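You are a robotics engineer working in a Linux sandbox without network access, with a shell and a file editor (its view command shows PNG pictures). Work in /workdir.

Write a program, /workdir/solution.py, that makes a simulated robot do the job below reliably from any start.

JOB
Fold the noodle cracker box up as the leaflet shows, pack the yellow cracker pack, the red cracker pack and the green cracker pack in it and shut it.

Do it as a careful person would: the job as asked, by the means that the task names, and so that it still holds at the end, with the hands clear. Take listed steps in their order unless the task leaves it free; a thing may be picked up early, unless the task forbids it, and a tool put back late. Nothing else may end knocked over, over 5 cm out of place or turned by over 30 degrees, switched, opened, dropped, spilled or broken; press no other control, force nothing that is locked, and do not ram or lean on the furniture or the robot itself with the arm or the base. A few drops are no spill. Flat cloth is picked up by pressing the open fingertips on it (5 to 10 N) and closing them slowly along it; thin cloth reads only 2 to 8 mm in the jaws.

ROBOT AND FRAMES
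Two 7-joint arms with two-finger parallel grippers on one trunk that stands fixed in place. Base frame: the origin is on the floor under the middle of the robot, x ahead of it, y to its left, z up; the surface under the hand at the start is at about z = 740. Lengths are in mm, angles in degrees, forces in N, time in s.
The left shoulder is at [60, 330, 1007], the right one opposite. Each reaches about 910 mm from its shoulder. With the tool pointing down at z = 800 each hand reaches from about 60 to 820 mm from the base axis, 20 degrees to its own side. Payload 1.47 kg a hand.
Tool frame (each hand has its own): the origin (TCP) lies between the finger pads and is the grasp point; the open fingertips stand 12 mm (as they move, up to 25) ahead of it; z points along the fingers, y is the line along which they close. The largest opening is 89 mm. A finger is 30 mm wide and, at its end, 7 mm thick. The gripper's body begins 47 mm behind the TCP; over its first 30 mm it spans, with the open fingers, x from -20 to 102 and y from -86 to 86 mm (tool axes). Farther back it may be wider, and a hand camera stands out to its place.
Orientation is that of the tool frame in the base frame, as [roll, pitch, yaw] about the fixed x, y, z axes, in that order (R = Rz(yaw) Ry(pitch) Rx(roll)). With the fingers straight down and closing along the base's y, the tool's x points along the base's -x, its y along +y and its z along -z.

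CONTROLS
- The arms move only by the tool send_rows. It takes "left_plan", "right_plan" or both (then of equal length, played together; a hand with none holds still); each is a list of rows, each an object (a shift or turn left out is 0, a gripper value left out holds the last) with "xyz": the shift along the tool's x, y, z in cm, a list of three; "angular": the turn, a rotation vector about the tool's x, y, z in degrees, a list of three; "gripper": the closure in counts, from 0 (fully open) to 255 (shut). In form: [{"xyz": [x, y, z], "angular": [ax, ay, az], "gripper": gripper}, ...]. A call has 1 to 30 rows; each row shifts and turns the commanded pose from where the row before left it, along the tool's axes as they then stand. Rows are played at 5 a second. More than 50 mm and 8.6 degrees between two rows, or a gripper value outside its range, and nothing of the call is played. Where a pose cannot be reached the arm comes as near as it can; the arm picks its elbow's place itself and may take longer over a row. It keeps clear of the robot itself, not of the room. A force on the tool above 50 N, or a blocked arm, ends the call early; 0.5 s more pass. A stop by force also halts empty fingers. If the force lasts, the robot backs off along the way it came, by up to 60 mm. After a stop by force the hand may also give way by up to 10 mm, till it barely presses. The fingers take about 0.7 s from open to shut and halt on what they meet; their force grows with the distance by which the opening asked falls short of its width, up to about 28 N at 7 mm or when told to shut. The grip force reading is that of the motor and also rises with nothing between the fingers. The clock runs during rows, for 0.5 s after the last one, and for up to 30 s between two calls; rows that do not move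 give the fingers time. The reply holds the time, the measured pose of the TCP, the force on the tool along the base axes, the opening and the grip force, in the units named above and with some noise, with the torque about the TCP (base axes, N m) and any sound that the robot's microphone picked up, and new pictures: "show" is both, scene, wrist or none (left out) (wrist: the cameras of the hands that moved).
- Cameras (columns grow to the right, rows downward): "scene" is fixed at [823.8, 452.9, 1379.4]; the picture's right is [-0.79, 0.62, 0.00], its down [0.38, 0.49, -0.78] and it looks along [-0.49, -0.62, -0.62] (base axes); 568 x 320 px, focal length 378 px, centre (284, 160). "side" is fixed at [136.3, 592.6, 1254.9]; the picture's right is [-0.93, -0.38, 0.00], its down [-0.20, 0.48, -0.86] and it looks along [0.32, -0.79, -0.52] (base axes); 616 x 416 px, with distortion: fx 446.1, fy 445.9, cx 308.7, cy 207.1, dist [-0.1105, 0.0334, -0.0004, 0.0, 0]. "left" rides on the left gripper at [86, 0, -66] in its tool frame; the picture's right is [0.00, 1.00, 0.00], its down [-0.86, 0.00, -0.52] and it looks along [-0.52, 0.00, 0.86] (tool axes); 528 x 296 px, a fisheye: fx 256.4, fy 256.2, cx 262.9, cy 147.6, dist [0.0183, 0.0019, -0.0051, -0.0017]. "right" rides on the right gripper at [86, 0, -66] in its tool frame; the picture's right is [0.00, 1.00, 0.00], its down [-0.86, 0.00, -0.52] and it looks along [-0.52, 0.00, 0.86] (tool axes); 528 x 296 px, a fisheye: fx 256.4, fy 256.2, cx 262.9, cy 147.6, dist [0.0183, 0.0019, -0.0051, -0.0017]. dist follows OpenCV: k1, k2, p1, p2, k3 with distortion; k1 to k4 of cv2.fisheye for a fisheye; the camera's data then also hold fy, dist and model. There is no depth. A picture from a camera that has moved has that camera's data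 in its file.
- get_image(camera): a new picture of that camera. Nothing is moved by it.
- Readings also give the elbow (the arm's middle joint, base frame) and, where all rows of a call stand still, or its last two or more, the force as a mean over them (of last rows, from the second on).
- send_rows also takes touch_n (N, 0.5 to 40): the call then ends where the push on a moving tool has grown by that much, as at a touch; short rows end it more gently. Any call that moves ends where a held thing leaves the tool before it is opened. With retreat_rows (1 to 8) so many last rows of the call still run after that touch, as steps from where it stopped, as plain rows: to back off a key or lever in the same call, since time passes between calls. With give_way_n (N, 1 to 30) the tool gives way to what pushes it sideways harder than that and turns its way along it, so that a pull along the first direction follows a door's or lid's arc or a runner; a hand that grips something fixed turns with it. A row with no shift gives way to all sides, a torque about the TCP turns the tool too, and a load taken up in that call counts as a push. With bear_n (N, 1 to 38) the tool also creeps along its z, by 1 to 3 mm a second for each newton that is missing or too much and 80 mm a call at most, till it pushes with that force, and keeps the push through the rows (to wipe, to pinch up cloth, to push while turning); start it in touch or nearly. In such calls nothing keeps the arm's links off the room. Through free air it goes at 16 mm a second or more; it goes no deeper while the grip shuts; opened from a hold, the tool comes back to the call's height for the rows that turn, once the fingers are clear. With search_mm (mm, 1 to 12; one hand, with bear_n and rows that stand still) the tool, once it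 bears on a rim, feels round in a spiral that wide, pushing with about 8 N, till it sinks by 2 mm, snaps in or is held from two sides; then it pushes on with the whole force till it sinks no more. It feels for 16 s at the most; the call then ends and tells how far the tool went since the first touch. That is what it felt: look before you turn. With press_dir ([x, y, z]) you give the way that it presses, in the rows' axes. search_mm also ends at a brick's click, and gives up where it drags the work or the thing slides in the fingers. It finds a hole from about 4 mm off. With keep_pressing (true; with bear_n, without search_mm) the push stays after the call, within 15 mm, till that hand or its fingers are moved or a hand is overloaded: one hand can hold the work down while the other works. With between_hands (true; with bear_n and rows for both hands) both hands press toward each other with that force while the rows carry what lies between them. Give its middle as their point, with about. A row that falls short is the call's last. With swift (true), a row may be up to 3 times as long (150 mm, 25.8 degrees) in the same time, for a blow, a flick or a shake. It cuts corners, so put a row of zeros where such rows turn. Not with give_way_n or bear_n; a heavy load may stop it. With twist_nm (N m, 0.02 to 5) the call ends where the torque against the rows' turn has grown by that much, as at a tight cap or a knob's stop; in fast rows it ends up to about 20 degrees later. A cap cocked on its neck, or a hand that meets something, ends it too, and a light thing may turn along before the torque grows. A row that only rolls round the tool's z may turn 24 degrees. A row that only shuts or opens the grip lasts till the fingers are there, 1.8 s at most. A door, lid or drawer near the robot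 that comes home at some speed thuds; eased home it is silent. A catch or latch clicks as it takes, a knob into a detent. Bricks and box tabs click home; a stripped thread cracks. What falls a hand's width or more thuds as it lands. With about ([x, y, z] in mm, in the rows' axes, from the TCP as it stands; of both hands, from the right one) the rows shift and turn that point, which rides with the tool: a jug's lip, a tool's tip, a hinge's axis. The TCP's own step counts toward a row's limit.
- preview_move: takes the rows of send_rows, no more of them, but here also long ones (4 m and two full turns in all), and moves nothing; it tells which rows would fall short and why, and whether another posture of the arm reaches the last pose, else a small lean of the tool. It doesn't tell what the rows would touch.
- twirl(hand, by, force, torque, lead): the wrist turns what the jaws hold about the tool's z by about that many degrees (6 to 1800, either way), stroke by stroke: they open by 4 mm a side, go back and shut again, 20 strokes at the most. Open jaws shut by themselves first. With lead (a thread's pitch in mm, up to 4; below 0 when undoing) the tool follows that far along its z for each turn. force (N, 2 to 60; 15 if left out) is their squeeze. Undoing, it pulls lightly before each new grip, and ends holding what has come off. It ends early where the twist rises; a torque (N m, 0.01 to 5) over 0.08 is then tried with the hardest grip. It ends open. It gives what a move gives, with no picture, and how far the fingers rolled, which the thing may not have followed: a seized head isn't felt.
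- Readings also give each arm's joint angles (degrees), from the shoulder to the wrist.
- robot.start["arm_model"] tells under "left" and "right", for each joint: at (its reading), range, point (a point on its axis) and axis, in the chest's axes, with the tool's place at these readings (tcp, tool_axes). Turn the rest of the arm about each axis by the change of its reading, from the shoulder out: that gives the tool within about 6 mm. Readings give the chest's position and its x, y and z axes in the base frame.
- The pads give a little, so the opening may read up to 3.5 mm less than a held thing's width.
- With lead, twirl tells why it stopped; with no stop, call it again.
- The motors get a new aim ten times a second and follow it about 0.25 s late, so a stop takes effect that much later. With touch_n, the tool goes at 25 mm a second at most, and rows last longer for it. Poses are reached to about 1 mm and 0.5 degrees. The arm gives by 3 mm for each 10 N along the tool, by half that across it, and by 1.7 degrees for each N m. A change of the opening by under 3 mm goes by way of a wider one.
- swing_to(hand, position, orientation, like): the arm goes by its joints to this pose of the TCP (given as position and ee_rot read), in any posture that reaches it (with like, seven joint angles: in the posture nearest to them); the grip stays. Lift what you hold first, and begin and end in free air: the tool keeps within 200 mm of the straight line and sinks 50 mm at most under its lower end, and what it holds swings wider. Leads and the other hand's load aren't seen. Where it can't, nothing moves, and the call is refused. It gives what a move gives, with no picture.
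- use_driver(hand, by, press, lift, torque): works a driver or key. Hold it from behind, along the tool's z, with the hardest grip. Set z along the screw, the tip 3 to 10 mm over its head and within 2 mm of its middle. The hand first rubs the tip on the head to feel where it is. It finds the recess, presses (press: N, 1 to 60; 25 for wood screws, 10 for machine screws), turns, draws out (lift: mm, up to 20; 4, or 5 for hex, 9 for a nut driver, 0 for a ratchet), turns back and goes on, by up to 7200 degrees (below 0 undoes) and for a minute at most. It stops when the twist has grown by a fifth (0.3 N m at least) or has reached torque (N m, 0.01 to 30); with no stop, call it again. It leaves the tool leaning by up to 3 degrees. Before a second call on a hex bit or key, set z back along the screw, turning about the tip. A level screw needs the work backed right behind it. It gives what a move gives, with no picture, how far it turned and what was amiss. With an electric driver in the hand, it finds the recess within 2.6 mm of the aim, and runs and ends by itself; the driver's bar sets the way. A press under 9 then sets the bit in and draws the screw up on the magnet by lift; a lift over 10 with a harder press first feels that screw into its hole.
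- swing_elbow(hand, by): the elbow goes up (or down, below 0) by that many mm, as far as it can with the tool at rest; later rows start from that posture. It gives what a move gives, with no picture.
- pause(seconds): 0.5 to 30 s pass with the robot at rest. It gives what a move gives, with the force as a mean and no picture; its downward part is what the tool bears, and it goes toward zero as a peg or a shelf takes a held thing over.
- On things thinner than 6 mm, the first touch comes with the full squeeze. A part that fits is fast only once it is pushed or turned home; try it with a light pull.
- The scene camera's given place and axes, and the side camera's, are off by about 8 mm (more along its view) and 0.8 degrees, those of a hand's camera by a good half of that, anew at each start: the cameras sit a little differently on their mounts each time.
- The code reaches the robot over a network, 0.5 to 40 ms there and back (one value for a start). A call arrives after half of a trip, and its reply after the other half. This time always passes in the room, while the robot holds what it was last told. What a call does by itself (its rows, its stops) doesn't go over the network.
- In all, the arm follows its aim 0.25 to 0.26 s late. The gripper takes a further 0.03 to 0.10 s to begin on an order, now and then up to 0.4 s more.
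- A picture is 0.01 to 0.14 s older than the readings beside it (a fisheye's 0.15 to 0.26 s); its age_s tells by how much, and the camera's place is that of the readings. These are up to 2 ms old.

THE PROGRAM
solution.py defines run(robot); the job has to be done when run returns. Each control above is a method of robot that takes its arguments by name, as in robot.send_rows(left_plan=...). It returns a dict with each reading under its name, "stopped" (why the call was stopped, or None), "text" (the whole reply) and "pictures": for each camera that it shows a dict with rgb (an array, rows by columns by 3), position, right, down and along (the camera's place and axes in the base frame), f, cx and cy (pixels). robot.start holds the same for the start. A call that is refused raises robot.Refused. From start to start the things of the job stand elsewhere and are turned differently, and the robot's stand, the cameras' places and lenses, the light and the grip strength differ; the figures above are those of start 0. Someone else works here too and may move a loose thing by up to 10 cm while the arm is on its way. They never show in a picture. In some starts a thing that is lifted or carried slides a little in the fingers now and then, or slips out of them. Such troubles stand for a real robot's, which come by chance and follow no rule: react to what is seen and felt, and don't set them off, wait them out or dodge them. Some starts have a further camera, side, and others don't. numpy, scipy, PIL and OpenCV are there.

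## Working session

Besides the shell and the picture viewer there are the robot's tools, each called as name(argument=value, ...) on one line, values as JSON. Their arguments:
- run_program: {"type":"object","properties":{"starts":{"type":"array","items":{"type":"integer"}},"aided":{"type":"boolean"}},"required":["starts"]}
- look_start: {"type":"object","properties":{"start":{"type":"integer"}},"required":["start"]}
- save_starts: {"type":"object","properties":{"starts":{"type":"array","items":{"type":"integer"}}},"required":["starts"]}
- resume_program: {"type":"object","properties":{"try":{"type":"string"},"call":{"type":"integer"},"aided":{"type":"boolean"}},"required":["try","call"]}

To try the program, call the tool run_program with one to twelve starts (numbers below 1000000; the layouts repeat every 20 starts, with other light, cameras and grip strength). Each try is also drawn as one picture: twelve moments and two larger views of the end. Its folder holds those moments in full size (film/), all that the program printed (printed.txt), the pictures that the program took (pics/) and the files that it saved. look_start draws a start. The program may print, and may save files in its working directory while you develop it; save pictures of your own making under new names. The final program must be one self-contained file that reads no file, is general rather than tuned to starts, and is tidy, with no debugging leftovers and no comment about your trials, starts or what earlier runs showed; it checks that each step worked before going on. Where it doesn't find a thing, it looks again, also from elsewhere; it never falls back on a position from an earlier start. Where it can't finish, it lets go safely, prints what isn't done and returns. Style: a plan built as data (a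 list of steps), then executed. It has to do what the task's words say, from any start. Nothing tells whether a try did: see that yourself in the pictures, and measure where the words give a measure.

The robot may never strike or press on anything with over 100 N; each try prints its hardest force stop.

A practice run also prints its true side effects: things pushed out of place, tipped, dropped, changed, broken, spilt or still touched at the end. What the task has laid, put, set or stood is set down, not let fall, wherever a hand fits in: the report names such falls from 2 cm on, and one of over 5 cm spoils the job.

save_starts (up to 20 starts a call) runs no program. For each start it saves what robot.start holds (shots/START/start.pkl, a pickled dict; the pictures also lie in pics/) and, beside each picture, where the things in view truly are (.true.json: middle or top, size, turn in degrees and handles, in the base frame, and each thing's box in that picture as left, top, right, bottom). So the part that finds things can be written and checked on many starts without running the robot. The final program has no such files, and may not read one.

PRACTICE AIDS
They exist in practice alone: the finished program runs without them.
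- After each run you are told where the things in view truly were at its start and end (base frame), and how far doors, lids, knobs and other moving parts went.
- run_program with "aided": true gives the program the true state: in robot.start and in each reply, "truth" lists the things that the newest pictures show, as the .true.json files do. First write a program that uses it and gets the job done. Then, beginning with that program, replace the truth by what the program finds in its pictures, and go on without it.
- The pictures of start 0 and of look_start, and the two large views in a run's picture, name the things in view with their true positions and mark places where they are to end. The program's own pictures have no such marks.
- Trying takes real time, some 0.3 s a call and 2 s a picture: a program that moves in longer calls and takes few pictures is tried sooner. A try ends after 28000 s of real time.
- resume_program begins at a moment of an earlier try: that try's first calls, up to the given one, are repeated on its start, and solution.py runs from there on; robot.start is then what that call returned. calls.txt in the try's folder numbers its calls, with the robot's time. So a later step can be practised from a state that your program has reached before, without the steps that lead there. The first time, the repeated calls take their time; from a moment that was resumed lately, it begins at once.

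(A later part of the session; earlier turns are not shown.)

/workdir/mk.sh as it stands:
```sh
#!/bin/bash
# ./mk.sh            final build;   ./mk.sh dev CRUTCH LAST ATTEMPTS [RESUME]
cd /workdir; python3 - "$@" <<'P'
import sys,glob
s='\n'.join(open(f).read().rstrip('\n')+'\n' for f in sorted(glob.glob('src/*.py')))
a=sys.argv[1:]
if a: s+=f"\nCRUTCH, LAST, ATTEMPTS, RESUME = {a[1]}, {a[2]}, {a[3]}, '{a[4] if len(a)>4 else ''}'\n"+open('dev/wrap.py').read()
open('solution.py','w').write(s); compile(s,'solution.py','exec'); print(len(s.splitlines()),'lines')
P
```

run_program(starts=[38,40,28,22,55,36], aided=true)

```text
start 38: the program ran to its end; ended at 153 s after 114 calls; force stops 0; side effects: none; picture: runs/068_start38/film.png
truly, at the start (base frame, mm): noodle cracker box middle [442.0, -292.0, 741.0], turned 148.0 degrees; yellow cracker pack middle [344.0, 33.0, 750.0], turned 25.0 degrees; noodle cracker box inside top [441.0, -293.0, 743.0], turned 148.0 degrees; red cracker pack middle [386.0, 220.0, 750.0], turned 4.0 degrees; green cracker pack middle [566.0, -1.0, 750.0], turned -86.0 degrees; noodle cracker box left back ear middle [490.0, -451.0, 741.0], turned to 0.0 degrees (shut 90.0, open 0.0); noodle cracker box back wall middle [383.0, -386.0, 741.0], turned to -0.0 degrees (shut 90.0, open 0.0); noodle cracker box left side middle [549.0, -358.0, 741.0], turned to 0.0 degrees (shut 90.0, open 0.0); noodle cracker box left lid wing middle [425.0, -539.0, 741.0], turned to 0.0 degrees (shut 90.0, open 0.0); noodle cracker box lid middle [328.0, -476.0, 741.0], turned to -0.0 degrees (shut 90.0, open 0.0); bamboo slat middle [405.0, 292.0, 756.0], turned 0.0 degrees; noodle cracker box left front ear middle [608.0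, -262.0, 741.0], turned to -0.0 degrees (shut 90.0, open 0.0); noodle cracker box right back ear middle [277.0, -319.0, 741.0], turned to 0.0 degrees (shut 90.0, open 0.0); noodle cracker box front wall middle [500.0, -197.0, 741.0], turned to -0.0 degrees (shut 90.0, open 0.0); noodle cracker box right front ear middle [394.0, -130.0, 741.0], turned to -0.0 degrees (shut 90.0, open 0.0); noodle cracker box right side middle [335.0, -226.0, 741.0], turned to 0.0 degrees (shut 90.0, open 0.0)
truly, at the end (base frame, mm): noodle cracker box middle [396.0, -242.0, 742.0], turned -174.0 degrees; yellow cracker pack middle [344.0, 33.0, 750.0], turned 25.0 degrees; noodle cracker box inside top [396.0, -244.0, 743.0], turned -174.0 degrees; red cracker pack middle [386.0, 220.0, 750.0], turned 4.0 degrees; green cracker pack middle [566.0, -1.0, 750.0], turned -86.0 degrees; noodle cracker box right side middle [292.0, -253.0, 766.0], turned to 83.2 degrees (shut 90.0, open 0.0); noodle cracker box front wall middle [385.0, -132.0, 742.0], turned to 0.0 degrees (shut 90.0, open 0.0); noodle cracker box right front ear middle [263.0, -149.0, 763.0], turned to -38.2 degrees (shut 90.0, open 0.0); noodle cracker box left front ear middle [509.0, -118.0, 742.0], turned to 0.0 degrees (shut 90.0, open 0.0); noodle cracker box wall top middle [382.0, -105.0, 742.0], turned to 0.0 degrees (shut 90.0, open 0.0); noodle cracker box left side middle [521.0, -230.0, 742.0], turned to 0.0 degrees (shut 90.0, open 0.0); noodle cracker box inner wall middle [379.0, -78.0, 742.0], turned to 0.0 degrees (shut 90.0, open 0.0); noodle cracker box right back ear middle [286.0, -359.0, 763.0], turned to -38.2 degrees (shut 90.0, open 0.0); noodle cracker box back wall middle [407.0, -353.0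, 742.0], turned to -0.0 degrees (shut 90.0, open 0.0); noodle cracker box left back ear middle [532.0, -339.0, 742.0], turned to 0.2 degrees (shut 90.0, open 0.0); noodle cracker box right lid wing middle [303.0, -472.0, 742.0], turned to 0.0 degrees (shut 90.0, open 0.0)
truly, parts that move: noodle cracker box left back ear turns from 90 (shut) to 0 (open) degrees: 0 at the start, 0 to 0.3 on the way, 0.2 at the end; noodle cracker box back wall turns from 90 (shut) to 0 (open) degrees: -0 at the start, -0 to -0 on the way, -0 at the end; noodle cracker box left side turns from 90 (shut) to 0 (open) degrees: 0 at the start, 0 to 0 on the way, 0 at the end; noodle cracker box left lid wing turns from 90 (shut) to 0 (open) degrees: 0 at the start, 0 to 0.1 on the way, 0.1 at the end; noodle cracker box lid turns from 90 (shut) to 0 (open) degrees: -0 at the start, -0.1 to -0 on the way, -0 at the end; noodle cracker box left front ear turns from 90 (shut) to 0 (open) degrees: -0 at the start, -0 to -0 on the way, 0 at the end; noodle cracker box right back ear turns from 90 (shut) to 0 (open) degrees: 0 at the start, -70.2 to 0 on the way, -38.2 at the end; noodle cracker box front wall turns from 90 (shut) to 0 (open) degrees: -0 at the start, -0 to 0.1 on the way, 0 at the end

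start 40: the program ran to its end; ended at 159 s after 121 calls; force stops 0; side effects: none; picture: runs/068_start40/film.png
truly, at the start (base frame, mm): noodle cracker box middle [450.0, -268.0, 741.0], turned 148.0 degrees; yellow cracker pack middle [365.0, 56.0, 750.0], turned -15.0 degrees; noodle cracker box inside top [449.0, -269.0, 743.0], turned 148.0 degrees; red cracker pack middle [417.0, 181.0, 750.0], turned 22.0 degrees; green cracker pack middle [625.0, 97.0, 750.0], turned -157.0 degrees; bamboo slat middle [405.0, 292.0, 756.0], turned 0.0 degrees; noodle cracker box right side middle [343.0, -201.0, 741.0], turned to 0.0 degrees (shut 90.0, open 0.0); bamboo slat middle [405.0, 346.0, 756.0], turned 0.0 degrees; noodle cracker box front wall middle [508.0, -174.0, 741.0], turned to -0.0 degrees (shut 90.0, open 0.0); noodle cracker box right front ear middle [403.0, -106.0, 741.0], turned to -0.0 degrees (shut 90.0, open 0.0); dowel cap middle [550.0, 330.0, 749.0], turned 90.0 degrees; noodle cracker box back wall middle [391.0, -362.0, 741.0], turned to -0.0 degrees (shut 90.0, open 0.0); noodle cracker box right back ear middle [285.0, -295.0, 741.0], turned to 0.0 degrees (shut 90.0, open 0.0); noodle cracker box wall top middle [523.0, -150.0, 741.0], turned to -0.0 degrees (shut 90.0, open 0.0); noodle cracker box inner wall middle [537.0, -128.0, 741.0], turned to -0.0 degrees (shut 90.0, open 0.0); bamboo slat middle [405.0, 400.0, 756.0], turned 0.0 degrees
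truly, at the end (base frame, mm): noodle cracker box middle [396.0, -222.0, 742.0], turned -175.0 degrees; yellow cracker pack middle [365.0, 56.0, 750.0], turned -15.0 degrees; noodle cracker box inside top [396.0, -224.0, 743.0], turned -175.0 degrees; red cracker pack middle [417.0, 181.0, 750.0], turned 22.0 degrees; green cracker pack middle [625.0, 97.0, 750.0], turned -157.0 degrees; noodle cracker box right side middle [292.0, -232.0, 766.0], turned to 84.6 degrees (shut 90.0, open 0.0); noodle cracker box front wall middle [385.0, -112.0, 742.0], turned to 0.1 degrees (shut 90.0, open 0.0); noodle cracker box right front ear middle [265.0, -127.0, 764.0], turned to -36.8 degrees (shut 90.0, open 0.0); noodle cracker box wall top middle [383.0, -85.0, 742.0], turned to 0.0 degrees (shut 90.0, open 0.0); noodle cracker box left front ear middle [510.0, -98.0, 742.0], turned to 0.1 degrees (shut 90.0, open 0.0); noodle cracker box inner wall middle [380.0, -58.0, 742.0], turned to 0.1 degrees (shut 90.0, open 0.0); noodle cracker box left side middle [521.0, -210.0, 742.0], turned to 0.1 degrees (shut 90.0, open 0.0); noodle cracker box right back ear middle [286.0, -338.0, 764.0], turned to -36.8 degrees (shut 90.0, open 0.0); noodle cracker box back wall middle [406.0, -332.0, 742.0], turned to -0.0 degrees (shut 90.0, open 0.0); noodle cracker box left back ear middle [531.0, -320.0, 742.0], turned to 0.5 degrees (shut 90.0, open 0.0); noodle cracker box right lid wing middle [301.0, -451.0, 742.0], turned to 0.0 degrees (shut 90.0, open 0.0)
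truly, parts that move: noodle cracker box right side turns from 90 (shut) to 0 (open) degrees: 0 at the start, 0 to 157.7 on the way, 84.6 at the end; noodle cracker box front wall turns from 90 (shut) to 0 (open) degrees: -0 at the start, -0.1 to 0.1 on the way, 0.1 at the end; noodle cracker box right front ear turns from 90 (shut) to 0 (open) degrees: -0 at the start, -68.4 to 0.5 on the way, -36.8 at the end; noodle cracker box back wall turns from 90 (shut) to 0 (open) degrees: -0 at the start, -0 to 0.1 on the way, -0 at the end; noodle cracker box right back ear turns from 90 (shut) to 0 (open) degrees: 0 at the start, -68.4 to 0.1 on the way, -36.8 at the end; noodle cracker box wall top turns from 90 (shut) to 0 (open) degrees: -0 at the start, -0 to 0.1 on the way, 0 at the end; noodle cracker box inner wall turns from 90 (shut) to 0 (open) degrees: -0 at the start, -0 to 0.1 on the way, 0.1 at the end; noodle cracker box left side turns from 90 (shut) to 0 (open) degrees: 0 at the start, 0 to 0.1 on the way, 0.1 at the end

start 28: the program ran to its end; ended at 163 s after 131 calls; force stops 0; side effects: none; picture: runs/068_start28/film.png
truly, at the start (base frame, mm): noodle cracker box middle [500.0, -138.0, 741.0], turned -176.0 degrees; yellow cracker pack middle [308.0, 95.0, 750.0], turned -164.0 degrees; noodle cracker box inside top [500.0, -140.0, 743.0], turned -176.0 degrees; red cracker pack middle [255.0, 237.0, 750.0], turned -78.0 degrees; green cracker pack middle [452.0, 246.0, 750.0], turned -174.0 degrees; noodle cracker box right side middle [374.0, -148.0, 741.0], turned to 0.0 degrees (shut 90.0, open 0.0); noodle cracker box front wall middle [491.0, -28.0, 741.0], turned to -0.0 degrees (shut 90.0, open 0.0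); noodle cracker box right front ear middle [366.0, -36.0, 741.0], turned to -0.0 degrees (shut 90.0, open 0.0); noodle cracker box wall top middle [489.0, -1.0, 741.0], turned to -0.0 degrees (shut 90.0, open 0.0); noodle cracker box back wall middle [508.0, -249.0, 741.0], turned to -0.0 degrees (shut 90.0, open 0.0); noodle cracker box right back ear middle [383.0, -258.0, 741.0], turned to 0.0 degrees (shut 90.0, open 0.0); bamboo slat middle [355.0, 342.0, 756.0], turned 0.0 degrees; dowel cap middle [500.0, 380.0, 749.0], turned 90.0 degrees; noodle cracker box inner wall middle [487.0, 26.0, 741.0], turned to -0.0 degrees (shut 90.0, open 0.0); dowel cap middle [555.0, 380.0, 749.0], turned 90.0 degrees; bamboo slat middle [355.0, 396.0, 756.0], turned 0.0 degrees
truly, at the end (base frame, mm): noodle cracker box middle [398.0, -155.0, 742.0], turned -174.0 degrees; yellow cracker pack middle [308.0, 95.0, 750.0], turned -164.0 degrees; noodle cracker box inside top [398.0, -157.0, 743.0], turned -174.0 degrees; red cracker pack middle [255.0, 237.0, 750.0], turned -78.0 degrees; green cracker pack middle [452.0, 246.0, 750.0], turned -174.0 degrees; noodle cracker box right side middle [294.0, -167.0, 765.0], turned to 82.3 degrees (shut 90.0, open 0.0); noodle cracker box right front ear middle [265.0, -63.0, 763.0], turned to -37.4 degrees (shut 90.0, open 0.0); noodle cracker box front wall middle [386.0, -45.0, 742.0], turned to 0.1 degrees (shut 90.0, open 0.0); noodle cracker box wall top middle [383.0, -18.0, 742.0], turned to 0.0 degrees (shut 90.0, open 0.0); noodle cracker box left front ear middle [510.0, -30.0, 742.0], turned to 0.0 degrees (shut 90.0, open 0.0); noodle cracker box inner wall middle [380.0, 9.0, 742.0], turned to 0.0 degrees (shut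 90.0, open 0.0); noodle cracker box left side middle [523.0, -142.0, 742.0], turned to 0.0 degrees (shut 90.0, open 0.0); noodle cracker box right back ear middle [289.0, -273.0, 763.0], turned to -37.5 degrees (shut 90.0, open 0.0); noodle cracker box back wall middle [410.0, -266.0, 742.0], turned to -0.0 degrees (shut 90.0, open 0.0); noodle cracker box left back ear middle [534.0, -251.0, 742.0], turned to 0.4 degrees (shut 90.0, open 0.0); noodle cracker box right lid wing middle [307.0, -386.0, 742.0], turned to 0.0 degrees (shut 90.0, open 0.0)
truly, parts that move: noodle cracker box right side turns from 90 (shut) to 0 (open) degrees: 0 at the start, -0.1 to 158.1 on the way, 82.3 at the end; noodle cracker box front wall turns from 90 (shut) to 0 (open) degrees: -0 at the start, -0 to 0.1 on the way, 0.1 at the end; noodle cracker box right front ear turns from 90 (shut) to 0 (open) degrees: -0 at the start, -69.8 to 0.8 on the way, -37.4 at the end; noodle cracker box wall top turns from 90 (shut) to 0 (open) degrees: -0 at the start, -0 to 0.1 on the way, 0 at the end; noodle cracker box back wall turns from 90 (shut) to 0 (open) degrees: -0 at the start, -0.1 to -0 on the way, -0 at the end; noodle cracker box right back ear turns from 90 (shut) to 0 (open) degrees: 0 at the start, -69.8 to 0.3 on the way, -37.5 at the end; noodle cracker box inner wall turns from 90 (shut) to 0 (open) degrees: -0 at the start, -0 to -0 on the way, 0 at the end; noodle cracker box left side turns from 90 (shut) to 0 (open) degrees: 0 at the start, -0.1 to 0 on the way, 0 at the end

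start 22: the program ran to its end; ended at 151 s after 113 calls; force stops 0; side effects: none; picture: runs/068_start22/film.png
truly, at the start (base frame, mm): noodle cracker box middle [431.0, -72.0, 741.0], turned -174.0 degrees; yellow cracker pack middle [332.0, 180.0, 750.0], turned -6.0 degrees; noodle cracker box inside top [431.0, -73.0, 743.0], turned -174.0 degrees; red cracker pack middle [356.0, 298.0, 750.0], turned -158.0 degrees; green cracker pack middle [537.0, 257.0, 750.0], turned 62.0 degrees; box leaflet middle [712.0, -77.0, 873.0], turned -93.0 degrees; bamboo slat middle [405.0, 392.0, 756.0], turned 0.0 degrees; noodle cracker box left side middle [556.0, -58.0, 741.0], turned to 0.0 degrees (shut 90.0, open 0.0); noodle cracker box left back ear middle [567.0, -168.0, 741.0], turned to 0.0 degrees (shut 90.0, open 0.0); bamboo slat middle [405.0, 446.0, 756.0], turned 0.0 degrees; noodle cracker box back wall middle [443.0, -182.0, 741.0], turned to -0.0 degrees (shut 90.0, open 0.0); dowel cap middle [550.0, 430.0, 749.0], turned 90.0 degrees; bamboo slat middle [405.0, 500.0, 756.0], turned 0.0 degrees; dowel cap middle [550.0, 485.0, 749.0], turned 90.0 degrees; dowel cap middle [605.0, 430.0, 749.0], turned 90.0 degrees; noodle cracker box left front ear middle [543.0, 54.0, 741.0], turned to -0.0 degrees (shut 90.0, open 0.0)
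truly, at the end (base frame, mm): noodle cracker box middle [394.0, -101.0, 742.0], turned -174.0 degrees; yellow cracker pack middle [332.0, 180.0, 750.0], turned -6.0 degrees; noodle cracker box inside top [394.0, -102.0, 743.0], turned -174.0 degrees; red cracker pack middle [356.0, 298.0, 750.0], turned -158.0 degrees; green cracker pack middle [537.0, 257.0, 750.0], turned 62.0 degrees; noodle cracker box right side middle [291.0, -112.0, 766.0], turned to 84.0 degrees (shut 90.0, open 0.0); noodle cracker box front wall middle [382.0, 10.0, 742.0], turned to 0.1 degrees (shut 90.0, open 0.0); noodle cracker box right front ear middle [262.0, -8.0, 764.0], turned to -36.8 degrees (shut 90.0, open 0.0); noodle cracker box wall top middle [379.0, 37.0, 742.0], turned to 0.0 degrees (shut 90.0, open 0.0); noodle cracker box left front ear middle [507.0, 25.0, 742.0], turned to 0.1 degrees (shut 90.0, open 0.0); noodle cracker box inner wall middle [376.0, 63.0, 742.0], turned to 0.1 degrees (shut 90.0, open 0.0); noodle cracker box left side middle [519.0, -87.0, 742.0], turned to 0.0 degrees (shut 90.0, open 0.0); noodle cracker box right back ear middle [286.0, -218.0, 764.0], turned to -36.8 degrees (shut 90.0, open 0.0); noodle cracker box back wall middle [406.0, -211.0, 742.0], turned to -0.0 degrees (shut 90.0, open 0.0); noodle cracker box left back ear middle [531.0, -196.0, 742.0], turned to 0.2 degrees (shut 90.0, open 0.0); box leaflet middle [713.0, -77.0, 873.0], turned -93.0 degrees
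truly, parts that move: noodle cracker box left side turns from 90 (shut) to 0 (open) degrees: 0 at the start, 0 to 0 on the way, 0 at the end; noodle cracker box left back ear turns from 90 (shut) to 0 (open) degrees: 0 at the start, 0 to 0.2 on the way, 0.2 at the end; noodle cracker box back wall turns from 90 (shut) to 0 (open) degrees: -0 at the start, -0 to -0 on the way, -0 at the end; noodle cracker box left front ear turns from 90 (shut) to 0 (open) degrees: -0 at the start, -0 to 0.1 on the way, 0.1 at the end; noodle cracker box front wall turns from 90 (shut) to 0 (open) degrees: -0 at the start, -0 to 0.1 on the way, 0.1 at the end; noodle cracker box left lid wing turns from 90 (shut) to 0 (open) degrees: 0 at the start, 0 to 0 on the way, 0 at the end; noodle cracker box lid turns from 90 (shut) to 0 (open) degrees: 0 at the start, 0 to 0 on the way, -0 at the end; noodle cracker box wall top turns from 90 (shut) to 0 (open) degrees: -0 at the start, -0 to -0 on the way, 0 at the end

start 55: the program ran to its end; ended at 148 s after 114 calls; force stops 0; side effects: none; picture: runs/068_start55/film.png
truly, at the start (base frame, mm): noodle cracker box middle [499.0, -191.0, 741.0], turned 173.0 degrees; yellow cracker pack middle [431.0, 118.0, 750.0], turned 27.0 degrees; noodle cracker box inside top [498.0, -192.0, 743.0], turned 173.0 degrees; red cracker pack middle [444.0, 223.0, 750.0], turned 10.0 degrees; green cracker pack middle [588.0, 81.0, 750.0], turned -61.0 degrees; noodle cracker box right side middle [374.0, -176.0, 741.0], turned to 0.0 degrees (shut 90.0, open 0.0); noodle cracker box right back ear middle [361.0, -286.0, 741.0], turned to 0.0 degrees (shut 90.0, open 0.0); noodle cracker box back wall middle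 [486.0, -301.0, 741.0], turned to -0.0 degrees (shut 90.0, open 0.0); noodle cracker box right front ear middle [387.0, -65.0, 741.0], turned to -0.0 degrees (shut 90.0, open 0.0); noodle cracker box front wall middle [511.0, -81.0, 741.0], turned to -0.0 degrees (shut 90.0, open 0.0); bamboo slat middle [405.0, 292.0, 756.0], turned 0.0 degrees; noodle cracker box wall top middle [515.0, -53.0, 741.0], turned to -0.0 degrees (shut 90.0, open 0.0); noodle cracker box inner wall middle [518.0, -27.0, 741.0], turned to -0.0 degrees (shut 90.0, open 0.0); noodle cracker box right lid wing middle [358.0, -395.0, 741.0], turned to 0.0 degrees (shut 90.0, open 0.0); noodle cracker box left side middle [623.0, -205.0, 741.0], turned to 0.0 degrees (shut 90.0, open 0.0); bamboo slat middle [405.0, 346.0, 756.0], turned 0.0 degrees
truly, at the end (base frame, mm): noodle cracker box middle [396.0, -162.0, 742.0], turned -175.0 degrees; yellow cracker pack middle [431.0, 118.0, 750.0], turned 27.0 degrees; noodle cracker box inside top [396.0, -164.0, 743.0], turned -175.0 degrees; red cracker pack middle [444.0, 223.0, 750.0], turned 10.0 degrees; green cracker pack middle [588.0, 81.0, 750.0], turned -61.0 degrees; noodle cracker box right side middle [292.0, -172.0, 766.0], turned to 84.6 degrees (shut 90.0, open 0.0); noodle cracker box front wall middle [385.0, -52.0, 742.0], turned to 0.1 degrees (shut 90.0, open 0.0); noodle cracker box right front ear middle [265.0, -68.0, 764.0], turned to -36.4 degrees (shut 90.0, open 0.0); noodle cracker box wall top middle [383.0, -25.0, 742.0], turned to 0.0 degrees (shut 90.0, open 0.0); noodle cracker box left front ear middle [510.0, -38.0, 742.0], turned to 0.4 degrees (shut 90.0, open 0.0); noodle cracker box inner wall middle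 [380.0, 2.0, 742.0], turned to 0.0 degrees (shut 90.0, open 0.0); noodle cracker box left side middle [521.0, -150.0, 742.0], turned to 0.1 degrees (shut 90.0, open 0.0); noodle cracker box right back ear middle [287.0, -278.0, 764.0], turned to -36.5 degrees (shut 90.0, open 0.0); noodle cracker box back wall middle [406.0, -273.0, 742.0], turned to -0.0 degrees (shut 90.0, open 0.0); noodle cracker box left back ear middle [531.0, -260.0, 742.0], turned to 0.4 degrees (shut 90.0, open 0.0); noodle cracker box right lid wing middle [302.0, -392.0, 742.0], turned to 0.0 degrees (shut 90.0, open 0.0)
truly, parts that move: noodle cracker box right side turns from 90 (shut) to 0 (open) degrees: 0 at the start, 0 to 157.7 on the way, 84.6 at the end; noodle cracker box right back ear turns from 90 (shut) to 0 (open) degrees: 0 at the start, -68.3 to 0.3 on the way, -36.5 at the end; noodle cracker box back wall turns from 90 (shut) to 0 (open) degrees: -0 at the start, -0.2 to -0 on the way, -0 at the end; noodle cracker box right front ear turns from 90 (shut) to 0 (open) degrees: -0 at the start, -68.4 to 0.8 on the way, -36.4 at the end; noodle cracker box front wall turns from 90 (shut) to 0 (open) degrees: -0 at the start, -0 to 0.4 on the way, 0.1 at the end; noodle cracker box wall top turns from 90 (shut) to 0 (open) degrees: -0 at the start, -0 to -0 on the way, 0 at the end; noodle cracker box inner wall turns from 90 (shut) to 0 (open) degrees: -0 at the start, -0 to -0 on the way, 0 at the end; noodle cracker box right lid wing turns from 90 (shut) to 0 (open) degrees: 0 at the start, 0 to 0 on the way, 0 at the end

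start 36: the program ran to its end; ended at 162 s after 128 calls; force stops 0; side effects: none; picture: runs/068_start36/film.png
truly, at the start (base frame, mm): noodle cracker box middle [454.0, -158.0, 741.0], turned -159.0 degrees; yellow cracker pack middle [389.0, 67.0, 750.0], turned -162.0 degrees; noodle cracker box inside top [455.0, -160.0, 743.0], turned -159.0 degrees; red cracker pack middle [371.0, 185.0, 750.0], turned 14.0 degrees; green cracker pack middle [663.0, 73.0, 750.0], turned -121.0 degrees; noodle cracker box right side middle [337.0, -203.0, 741.0], turned to 0.0 degrees (shut 90.0, open 0.0); noodle cracker box back wall middle [493.0, -262.0, 741.0], turned to -0.0 degrees (shut 90.0, open 0.0); noodle cracker box right back ear middle [376.0, -306.0, 741.0], turned to 0.0 degrees (shut 90.0, open 0.0); noodle cracker box front wall middle [415.0, -55.0, 741.0], turned to -0.0 degrees (shut 90.0, open 0.0); bamboo slat middle [405.0, 292.0, 756.0], turned 0.0 degrees; noodle cracker box right front ear middle [297.0, -97.0, 741.0], turned to -0.0 degrees (shut 90.0, open 0.0); noodle cracker box wall top middle [406.0, -29.0, 741.0], turned to -0.0 degrees (shut 90.0, open 0.0); noodle cracker box left side middle [572.0, -114.0, 741.0], turned to 0.0 degrees (shut 90.0, open 0.0); noodle cracker box inner wall middle [396.0, -4.0, 741.0], turned to -0.0 degrees (shut 90.0, open 0.0); noodle cracker box left back ear middle [611.0, -217.0, 741.0], turned to 0.0 degrees (shut 90.0, open 0.0); bamboo slat middle [405.0, 346.0, 756.0], turned 0.0 degrees
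truly, at the end (base frame, mm): noodle cracker box middle [401.0, -195.0, 742.0], turned -174.0 degrees; yellow cracker pack middle [389.0, 67.0, 750.0], turned -162.0 degrees; noodle cracker box inside top [401.0, -197.0, 743.0], turned -174.0 degrees; red cracker pack middle [371.0, 185.0, 750.0], turned 14.0 degrees; green cracker pack middle [663.0, 73.0, 750.0], turned -121.0 degrees; noodle cracker box right side middle [298.0, -206.0, 766.0], turned to 83.7 degrees (shut 90.0, open 0.0); noodle cracker box front wall middle [389.0, -85.0, 742.0], turned to 0.1 degrees (shut 90.0, open 0.0); noodle cracker box right front ear middle [270.0, -101.0, 764.0], turned to -33.7 degrees (shut 90.0, open 0.0); noodle cracker box wall top middle [386.0, -58.0, 742.0], turned to 0.0 degrees (shut 90.0, open 0.0); noodle cracker box left front ear middle [514.0, -70.0, 742.0], turned to 0.0 degrees (shut 90.0, open 0.0); noodle cracker box inner wall middle [383.0, -31.0, 742.0], turned to 0.0 degrees (shut 90.0, open 0.0); noodle cracker box left side middle [526.0, -181.0, 742.0], turned to 0.2 degrees (shut 90.0, open 0.0); noodle cracker box right back ear middle [294.0, -313.0, 764.0], turned to -33.7 degrees (shut 90.0, open 0.0); noodle cracker box back wall middle [413.0, -305.0, 742.0], turned to -0.0 degrees (shut 90.0, open 0.0); noodle cracker box left back ear middle [538.0, -291.0, 742.0], turned to 0.3 degrees (shut 90.0, open 0.0); noodle cracker box right lid wing middle [310.0, -426.0, 741.0], turned to 0.0 degrees (shut 90.0, open 0.0)
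truly, parts that move: noodle cracker box right side turns from 90 (shut) to 0 (open) degrees: 0 at the start, 0 to 156.5 on the way, 83.7 at the end; noodle cracker box back wall turns from 90 (shut) to 0 (open) degrees: -0 at the start, -0.1 to -0 on the way, -0 at the end; noodle cracker box right back ear turns from 90 (shut) to 0 (open) degrees: 0 at the start, -64.4 to 0.3 on the way, -33.7 at the end; noodle cracker box front wall turns from 90 (shut) to 0 (open) degrees: -0 at the start, -0.1 to 0.1 on the way, 0.1 at the end; noodle cracker box right front ear turns from 90 (shut) to 0 (open) degrees: -0 at the start, -64.4 to 0.8 on the way, -33.7 at the end; noodle cracker box wall top turns from 90 (shut) to 0 (open) degrees: -0 at the start, -0 to -0 on the way, 0 at the end; noodle cracker box left side turns from 90 (shut) to 0 (open) degrees: 0 at the start, -0.1 to 0.3 on the way, 0.2 at the end; noodle cracker box inner wall turns from 90 (shut) to 0 (open) degrees: -0 at the start, -0 to -0 on the way, 0 at the end
```

```bash
cd /workdir; for d in runs/068_*; do echo "== $d"; grep -E '^!!|CAL|ELBOW|LEANT|BAD|REACH|stand_up|^## [12]' $d/log.txt | sed -E 's/ (NBE|NFE)[=?]-?[0-9]+//g; s/  +/ /g' | cut -c1-125; grep -E '^  V0 ' $d/log.txt; done
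```

```text
== runs/068_start22
 CAL 3 share 1.00 n519 err[0.4 0.8]0.2 {'left': None, 'right': array([-0.4, -5.3, -5. , 0.1, 0. , -0.6])}
## 1 slide the blank to where both hands reach it call 20 t 30 frame [431.3 -71.2 740. ] 6.2 box[-0.4 -0.8]-0 
## 2 calibrate the hand cameras call 37 t 53 frame [ 387.2 -100.2 740. ] 4.8 box[ 0.7 -0.8]0 
 CAL 8 share 0.98 n1257 err[-0.4 1. ]0.1 {'left': array([ 1.9, 4.9, -2.4, -0.4, 0.2, -0.8]), 'right': array([-0.8, -5. , -5. 
 98 128 stand_up:948 R[-103.8 32.8 23.8] F[-7.1 -0.1 -0.8] w71 box[-0.7 -1. ]0 NS=38
 99 130 stand_up:948 R[-71.2 33.4 39.7] F[-3.6 -0.9 -0.5] w71 box[ 0.3 -1.1]0 NS=84
!! The box is packed and shut.
  V0 r share 1.00 n157 0.1s err[ 9.2 -1.5]-0.3
== runs/068_start28
 CAL 3 share 0.98 n422 err[-0.2 -0. ]0.4 {'left': None, 'right': array([ 2.9, 4.6, 9.7, -0.5, -0.1, 0.4])}
## 1 slide the blank to where both hands reach it call 18 t 21 frame [ 499.8 -138.1 740. ] 4.4 box[0.2 0. ]-0 
## 2 calibrate the hand cameras call 51 t 64 frame [ 388.5 -153.2 740. ] 4.9 box[ 0.4 -0.8]0
 CAL 8 share 0.98 n1206 err[0.2 1.5]-0.2 {'left': array([ 0.6, 0.7, -4.8, 0.2, -0.1, -0.3]), 'right': array([ 2.4, 4.3, 9.9, 
115 141 stand_up:948 R[-103. 31.6 21.7] F[-8.2 0.2 1. ] w72 box[ 1.3 -1. ]1 NS=38
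116 143 stand_up:948 R[-70.2 33.1 38. ] F[-4.4 1.1 2.2] w71 box[ 1.3 -1. ]1 NS=85
!! The box is packed and shut.
  V0 r share 1.00 n144 0.1s err[-10.9  -0.2]0.9
== runs/068_start36
 1 1 swing:793 L[427. 177.9 322.7] F[-0.1 0. 0.1] w0 box[ 454. -158.]21 ELBOW 361 -450
 2 3 swing:796 L[300.2 209.4 310.1] F[-1.4 -0.3 1.1] w0 box[ 454. -158.]21 ELBOW 404 -450
 3 4 swing:793 R[ 421.7 -189.3 295.4] F[0. 0. 1.] w0 box[ 454. -158.]21 ELBOW 404 -448
 CAL 3 share 1.00 n478 err[-0.8 -0.1]-0.3 {'left': None, 'right': array([-0. , -0.7, 2.6, -0. , 0.1, 0.1])}
## 1 slide the blank to where both hands reach it call 29 t 37 frame [ 453.3 -158.4 740. ] 20.7 box[0.8 0.1]0 
## 2 calibrate the hand cameras call 47 t 62 frame [ 391.6 -192.9 740. ] 5.0 box[ 1.4 -0.3]0
 CAL 8 share 0.98 n1238 err[-0.8 0.2]-0.2 {'left': array([-1.8, 2.9, -2.6, 0.2, -0.3, 0.3]), 'right': array([ 0.1, -0.4, 2.7,
112 139 stand_up:948 R[-103.4 33.8 22.9] F[-5.8 -0.9 -0.8] w72 box[-0.2 0.9]1 NS=38
113 141 stand_up:948 R[-70.5 33.9 39.6] F[-4.9 0.8 1. ] w71 box[ 0.7 -0.2]1 NS=84
!! The box is packed and shut.
  V0 r share 1.00 n149 0.1s err[-0.9  0.5]-0.2
== runs/068_start38
 CAL 3 share 1.00 n494 err[-0.4 -0.7]0.3 {'left': None, 'right': array([ 0.7, -1.5, -5.4, 0.1, 0.3, -0.4])}
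## 1 slide the blank to where both hands reach it call 19 t 30 frame [ 441.3 -292.4 740. ] -31.7 box[0.4 0.7]-0 
## 2 calibrate the hand cameras call 35 t 53 frame [ 387.8 -240.7 740. ] 4.9 box[1.2 0.6]0 
 CAL 8 share 0.93 n1197 err[ 0.8 -0.7]-1.0 {'left': array([ 1.8, -1.5, 7.8, 0.6, -0.5, 1. ]), 'right': array([ 2.3, -1.9, -5.
 98 129 stand_up:948 R[-102.2 31.5 23.4] F[-6.8 -0.1 -0.5] w71 box[2. 2.4]1 NS=39
 99 132 stand_up:948 R[-70.1 32.1 40.2] F[-4.4 -1.7 2.3] w71 box[2. 2.4]2 NS=85
!! The box is packed and shut.
  V0 r share 1.00 n155 0.1s err[ 4.2 -1.2]-0.1
== runs/068_start40
 1 1 swing:793 L[429.4 171.7 299.2] F[-1.4 -0.5 0.3] w0 box[ 450. -268.]-32 ELBOW 358 -473
 2 3 swing:796 L[299.7 210.1 309.8] F[ 0.2 0.3 -0.3] w0 box[ 450. -268.]-32 ELBOW 407 -473
 3 4 swing:793 R[ 403.8 -225.2 324.3] F[0.5 0.4 0.9] w0 box[ 450. -268.]-32 ELBOW 401 -474
 CAL 3 share 1.00 n517 err[0.4 0.5]0.0 {'left': None, 'right': array([-0. , -5.5, -5.4, 0.1, -0.2, -0.3])}
## 1 slide the blank to where both hands reach it call 30 t 39 frame [ 450.6 -267.7 740. ] -32.0 box[-0.4 -0.5]-0 
## 2 calibrate the hand cameras call 43 t 60 frame [ 389.4 -221. 740. ] 4.5 box[-1.4 0.1]-1 
 CAL 8 share 0.98 n1299 err[0.7 0.6]0.5 {'left': array([ 4.4, -0.8, 3.7, -0.2, 0.3, -0.3]), 'right': array([-0.5, -5.7, -5.3,
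106 136 stand_up:948 R[-104.4 31.9 22.6] F[-6.8 -0.4 -0.7] w71 box[-0.9 -0.5]0 NS=38
107 138 stand_up:948 R[-71.6 32.3 39.1] F[-3.9 1.3 -0.1] w71 box[-0.9 -0.5]0 NS=85
!! The box is packed and shut.
  V0 r share 1.00 n154 0.1s err[7. 5.]-0.1
== runs/068_start55
 1 1 swing:793 L[443.2 132.8 277.8] F[0.5 0.1 0.4] w0 box[ 499. -191.]-7 ELBOW 344 -457
 2 3 swing:796 L[299.4 210. 310. ] F[-0.4 -0.5 -0.4] w0 box[ 499. -191.]-7 ELBOW 404 -457
 3 4 swing:793 R[ 417.9 -198.5 270.1] F[ 0.5 -0.5 0.4] w0 box[ 499. -191.]-7 ELBOW 404 -458
 CAL 3 share 0.99 n477 err[0.8 0.7]0.3 {'left': None, 'right': array([-3.7, -0.1, -8.8, 0.1, -0.2, 0.6])}
## 1 slide the blank to where both hands reach it call 19 t 24 frame [ 499.9 -190.4 740. ] -6.7 box[-0.8 -0.7]-0 
## 2 calibrate the hand cameras call 36 t 50 frame [ 390.1 -161.3 740. ] 4.6 box[-1.1 -0.6]0
 CAL 8 share 0.99 n1265 err[-0.8 0.5]0.1 {'left': array([ 0.8, -0.3, -1.6, -0.5, 0.3, -0.3]), 'right': array([-5.1, -0.3, -8.
 99 126 stand_up:948 R[-102.4 32. 22.8] F[-4.6 -1.5 0.2] w71 box[-0.3 -2.5]-1 NS=40
100 128 stand_up:948 R[-70.1 32.8 38.6] F[-4.4 -0.9 1.3] w71 box[-0.3 -2.5]-1 NS=86
!! The box is packed and shut.
  V0 r share 0.99 n136 0.1s err[3.9 7.6]0.9
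```

```bash
cd /workdir; ./mk.sh; grep -nE 'truth|pickle|open\(|CRUTCH|say\(' solution.py; rm -rf src_069; cp -r src src_069; md5sum solution.py
```

```text
1788 lines
3cde496a125cab1166e1a3ae7fc25066  solution.py
```

run_program(starts=[200,201,202,208,209,211,212,213,215,216,218,219])

```text
start 200: the program ran to its end; ended at 1061 s after 736 calls; force stops 0; side effects: none; picture: runs/069_start200/film.png
truly, at the start (base frame, mm): noodle cracker box middle [450.0, -268.0, 741.0], turned 148.0 degrees; yellow cracker pack middle [365.0, 56.0, 750.0], turned -15.0 degrees; noodle cracker box inside top [449.0, -269.0, 743.0], turned 148.0 degrees; red cracker pack middle [417.0, 181.0, 750.0], turned 22.0 degrees; green cracker pack middle [625.0, 97.0, 750.0], turned -157.0 degrees; noodle cracker box front wall middle [508.0, -174.0, 741.0], turned to -0.0 degrees (shut 90.0, open 0.0); noodle cracker box left side middle [556.0, -334.0, 741.0], turned to 0.0 degrees (shut 90.0, open 0.0); noodle cracker box left front ear middle [616.0, -239.0, 741.0], turned to -0.0 degrees (shut 90.0, open 0.0); noodle cracker box wall top middle [523.0, -150.0, 741.0], turned to -0.0 degrees (shut 90.0, open 0.0); noodle cracker box inner wall middle [537.0, -128.0, 741.0], turned to -0.0 degrees (shut 90.0, open 0.0); noodle cracker box back wall middle [391.0, -362.0, 741.0], turned to -0.0 degrees (shut 90.0, open 0.0); noodle cracker box left back ear middle [498.0, -428.0, 741.0], turned to 0.0 degrees (shut 90.0, open 0.0); noodle cracker box right side middle [343.0, -201.0, 741.0], turned to 0.0 degrees (shut 90.0, open 0.0); box leaflet middle [799.0, -230.0, 873.0], turned -91.0 degrees; noodle cracker box right front ear middle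 [403.0, -106.0, 741.0], turned to -0.0 degrees (shut 90.0, open 0.0); noodle cracker box right back ear middle [285.0, -295.0, 741.0], turned to 0.0 degrees (shut 90.0, open 0.0)
truly, at the end (base frame, mm): noodle cracker box middle [373.0, 81.0, 741.0], turned -174.0 degrees; yellow cracker pack middle [316.0, 74.0, 753.0], turned -84.0 degrees; noodle cracker box inside top [373.0, 80.0, 743.0], turned -174.0 degrees; red cracker pack middle [429.0, 86.0, 753.0], turned 96.0 degrees; green cracker pack middle [374.0, 82.0, 753.0], turned -84.0 degrees; noodle cracker box wall top middle [364.0, 164.0, 790.0], turned to 89.0 degrees (shut 90.0, open 0.0); noodle cracker box right lid wing middle [276.0, 69.0, 770.0], turned to 87.9 degrees (shut 90.0, open 0.0); noodle cracker box lid middle [374.0, 77.0, 789.0], turned to 90.2 degrees (shut 90.0, open 0.0); noodle cracker box right side middle [273.0, 70.0, 766.0], turned to 90.5 degrees (shut 90.0, open 0.0); noodle cracker box right front ear middle [293.0, 156.0, 765.0], turned to 89.6 degrees (shut 90.0, open 0.0); noodle cracker box lid flap middle [365.0, 155.0, 769.0], turned to 98.1 degrees (shut 90.0, open 0.0); noodle cracker box front wall middle [364.0, 168.0, 766.0], turned to 89.4 degrees (shut 90.0, open 0.0); noodle cracker box inner wall middle [365.0, 161.0, 766.0], turned to 90.2 degrees (shut 90.0, open 0.0); noodle cracker box right back ear middle [309.0, -10.0, 765.0], turned to 89.8 degrees (shut 90.0, open 0.0); noodle cracker box left front ear middle [436.0, 172.0, 765.0], turned to 89.6 degrees (shut 90.0, open 0.0); noodle cracker box back wall middle [383.0, -5.0, 766.0], turned to 90.3 degrees (shut 90.0, open 0.0)
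truly, parts that move: noodle cracker box front wall turns from 90 (shut) to 0 (open) degrees: -0 at the start, -0.1 to 90.7 on the way, 89.4 at the end; noodle cracker box left side turns from 90 (shut) to 0 (open) degrees: 0 at the start, 0 to 154 on the way, 90.2 at the end; noodle cracker box left front ear turns from 90 (shut) to 0 (open) degrees: -0 at the start, -55.4 to 165.6 on the way, 89.6 at the end; noodle cracker box wall top turns from 90 (shut) to 0 (open) degrees: -0 at the start, -0.5 to 90.6 on the way, 89 at the end; noodle cracker box inner wall turns from 90 (shut) to 0 (open) degrees: -0 at the start, -0 to 139.7 on the way, 90.2 at the end; noodle cracker box back wall turns from 90 (shut) to 0 (open) degrees: -0 at the start, -1.2 to 90.5 on the way, 90.3 at the end; noodle cracker box left back ear turns from 90 (shut) to 0 (open) degrees: 0 at the start, -55.4 to 165.3 on the way, 89.8 at the end; noodle cracker box right side turns from 90 (shut) to 0 (open) degrees: 0 at the start, 0 to 157.7 on the way, 90.5 at the end
The box is packed and shut.

start 201: the program ran to its end; ended at 1108 s after 788 calls; force stops 0; side effects: none; picture: runs/069_start201/film.png
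truly, at the start (base frame, mm): noodle cracker box middle [388.0, -211.0, 741.0], turned -177.0 degrees; yellow cracker pack middle [407.0, 53.0, 750.0], turned 23.0 degrees; noodle cracker box inside top [388.0, -213.0, 743.0], turned -177.0 degrees; red cracker pack middle [385.0, 191.0, 750.0], turned -15.0 degrees; green cracker pack middle [566.0, 61.0, 750.0], turned -132.0 degrees; bamboo slat middle [405.0, 292.0, 756.0], turned 0.0 degrees; noodle cracker box left side middle [513.0, -205.0, 741.0], turned to 0.0 degrees (shut 90.0, open 0.0); noodle cracker box front wall middle [382.0, -101.0, 741.0], turned to -0.0 degrees (shut 90.0, open 0.0); noodle cracker box wall top middle [380.0, -73.0, 741.0], turned to -0.0 degrees (shut 90.0, open 0.0); noodle cracker box left front ear middle [507.0, -93.0, 741.0], turned to -0.0 degrees (shut 90.0, open 0.0); bamboo slat middle [405.0, 346.0, 756.0], turned 0.0 degrees; noodle cracker box back wall middle [393.0, -322.0, 741.0], turned to -0.0 degrees (shut 90.0, open 0.0); noodle cracker box inner wall middle [379.0, -47.0, 741.0], turned to -0.0 degrees (shut 90.0, open 0.0); noodle cracker box left back ear middle [519.0, -315.0, 741.0], turned to 0.0 degrees (shut 90.0, open 0.0); noodle cracker box right side middle [262.0, -218.0, 741.0], turned to 0.0 degrees (shut 90.0, open 0.0); dowel cap middle [550.0, 330.0, 749.0], turned 90.0 degrees
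truly, at the end (base frame, mm): noodle cracker box middle [373.0, 78.0, 741.0], turned -174.0 degrees; yellow cracker pack middle [319.0, 70.0, 753.0], turned 98.0 degrees; noodle cracker box inside top [373.0, 76.0, 743.0], turned -174.0 degrees; red cracker pack middle [430.0, 82.0, 753.0], turned -85.0 degrees; green cracker pack middle [373.0, 77.0, 753.0], turned -83.0 degrees; noodle cracker box wall top middle [364.0, 161.0, 790.0], turned to 89.5 degrees (shut 90.0, open 0.0); noodle cracker box right lid wing middle [276.0, 67.0, 770.0], turned to 87.9 degrees (shut 90.0, open 0.0); noodle cracker box lid middle [373.0, 74.0, 789.0], turned to 90.1 degrees (shut 90.0, open 0.0); noodle cracker box right side middle [272.0, 68.0, 766.0], turned to 90.3 degrees (shut 90.0, open 0.0); noodle cracker box right front ear middle [292.0, 154.0, 765.0], turned to 89.6 degrees (shut 90.0, open 0.0); noodle cracker box lid flap middle [365.0, 151.0, 769.0], turned to 98.7 degrees (shut 90.0, open 0.0); noodle cracker box front wall middle [364.0, 165.0, 766.0], turned to 89.4 degrees (shut 90.0, open 0.0); noodle cracker box inner wall middle [365.0, 157.0, 766.0], turned to 89.7 degrees (shut 90.0, open 0.0); noodle cracker box right back ear middle [307.0, -12.0, 765.0], turned to 89.8 degrees (shut 90.0, open 0.0); noodle cracker box left front ear middle [436.0, 168.0, 765.0], turned to 89.6 degrees (shut 90.0, open 0.0); noodle cracker box back wall middle [381.0, -8.0, 766.0], turned to 90.3 degrees (shut 90.0, open 0.0)
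truly, parts that move: noodle cracker box left side turns from 90 (shut) to 0 (open) degrees: 0 at the start, -0.1 to 157.6 on the way, 90.1 at the end; noodle cracker box front wall turns from 90 (shut) to 0 (open) degrees: -0 at the start, -0.1 to 90.7 on the way, 89.4 at the end; noodle cracker box wall top turns from 90 (shut) to 0 (open) degrees: -0 at the start, -0.3 to 91.1 on the way, 89.5 at the end; noodle cracker box left front ear turns from 90 (shut) to 0 (open) degrees: -0 at the start, -67.5 to 166.1 on the way, 89.6 at the end; noodle cracker box back wall turns from 90 (shut) to 0 (open) degrees: -0 at the start, -1.2 to 90.5 on the way, 90.3 at the end; noodle cracker box inner wall turns from 90 (shut) to 0 (open) degrees: -0 at the start, -0 to 139.9 on the way, 89.7 at the end; noodle cracker box left back ear turns from 90 (shut) to 0 (open) degrees: 0 at the start, -67.5 to 166 on the way, 89.8 at the end; noodle cracker box right side turns from 90 (shut) to 0 (open) degrees: 0 at the start, 0 to 157.1 on the way, 90.3 at the end
The box is packed and shut.

start 202: the program ran to its end; ended at 1064 s after 750 calls; force stops 0; side effects: none; picture: runs/069_start202/film.png
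truly, at the start (base frame, mm): noodle cracker box middle [431.0, -72.0, 741.0], turned -174.0 degrees; yellow cracker pack middle [332.0, 180.0, 750.0], turned -6.0 degrees; noodle cracker box inside top [431.0, -73.0, 743.0], turned -174.0 degrees; red cracker pack middle [356.0, 298.0, 750.0], turned -158.0 degrees; green cracker pack middle [537.0, 257.0, 750.0], turned 62.0 degrees; bamboo slat middle [405.0, 392.0, 756.0], turned 0.0 degrees; dowel cap middle [550.0, 430.0, 749.0], turned 90.0 degrees; bamboo slat middle [405.0, 446.0, 756.0], turned 0.0 degrees; noodle cracker box right side middle [306.0, -85.0, 741.0], turned to 0.0 degrees (shut 90.0, open 0.0); dowel cap middle [605.0, 430.0, 749.0], turned 90.0 degrees; noodle cracker box inner wall middle [413.0, 92.0, 741.0], turned to -0.0 degrees (shut 90.0, open 0.0); noodle cracker box back wall middle [443.0, -182.0, 741.0], turned to -0.0 degrees (shut 90.0, open 0.0); noodle cracker box right back ear middle [318.0, -195.0, 741.0], turned to 0.0 degrees (shut 90.0, open 0.0); dowel cap middle [550.0, 485.0, 749.0], turned 90.0 degrees; bamboo slat middle [405.0, 500.0, 756.0], turned 0.0 degrees; noodle cracker box wall top middle [416.0, 66.0, 741.0], turned to -0.0 degrees (shut 90.0, open 0.0)
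truly, at the end (base frame, mm): noodle cracker box middle [374.0, 78.0, 741.0], turned -175.0 degrees; yellow cracker pack middle [321.0, 69.0, 753.0], turned 99.0 degrees; noodle cracker box inside top [374.0, 76.0, 743.0], turned -175.0 degrees; red cracker pack middle [430.0, 82.0, 753.0], turned -85.0 degrees; green cracker pack middle [376.0, 74.0, 753.0], turned 96.0 degrees; noodle cracker box wall top middle [366.0, 161.0, 790.0], turned to 90.1 degrees (shut 90.0, open 0.0); noodle cracker box right lid wing middle [277.0, 67.0, 770.0], turned to 87.9 degrees (shut 90.0, open 0.0); noodle cracker box lid middle [374.0, 73.0, 789.0], turned to 90.4 degrees (shut 90.0, open 0.0); noodle cracker box right side middle [273.0, 68.0, 766.0], turned to 90.6 degrees (shut 90.0, open 0.0); noodle cracker box right front ear middle [294.0, 154.0, 765.0], turned to 89.6 degrees (shut 90.0, open 0.0); noodle cracker box front wall middle [366.0, 164.0, 766.0], turned to 89.4 degrees (shut 90.0, open 0.0); noodle cracker box lid flap middle [367.0, 151.0, 768.0], turned to 98.6 degrees (shut 90.0, open 0.0); noodle cracker box inner wall middle [366.0, 157.0, 766.0], turned to 89.0 degrees (shut 90.0, open 0.0); noodle cracker box right back ear middle [308.0, -12.0, 765.0], turned to 89.7 degrees (shut 90.0, open 0.0); noodle cracker box left front ear middle [438.0, 168.0, 765.0], turned to 89.6 degrees (shut 90.0, open 0.0); noodle cracker box back wall middle [382.0, -8.0, 766.0], turned to 90.2 degrees (shut 90.0, open 0.0)
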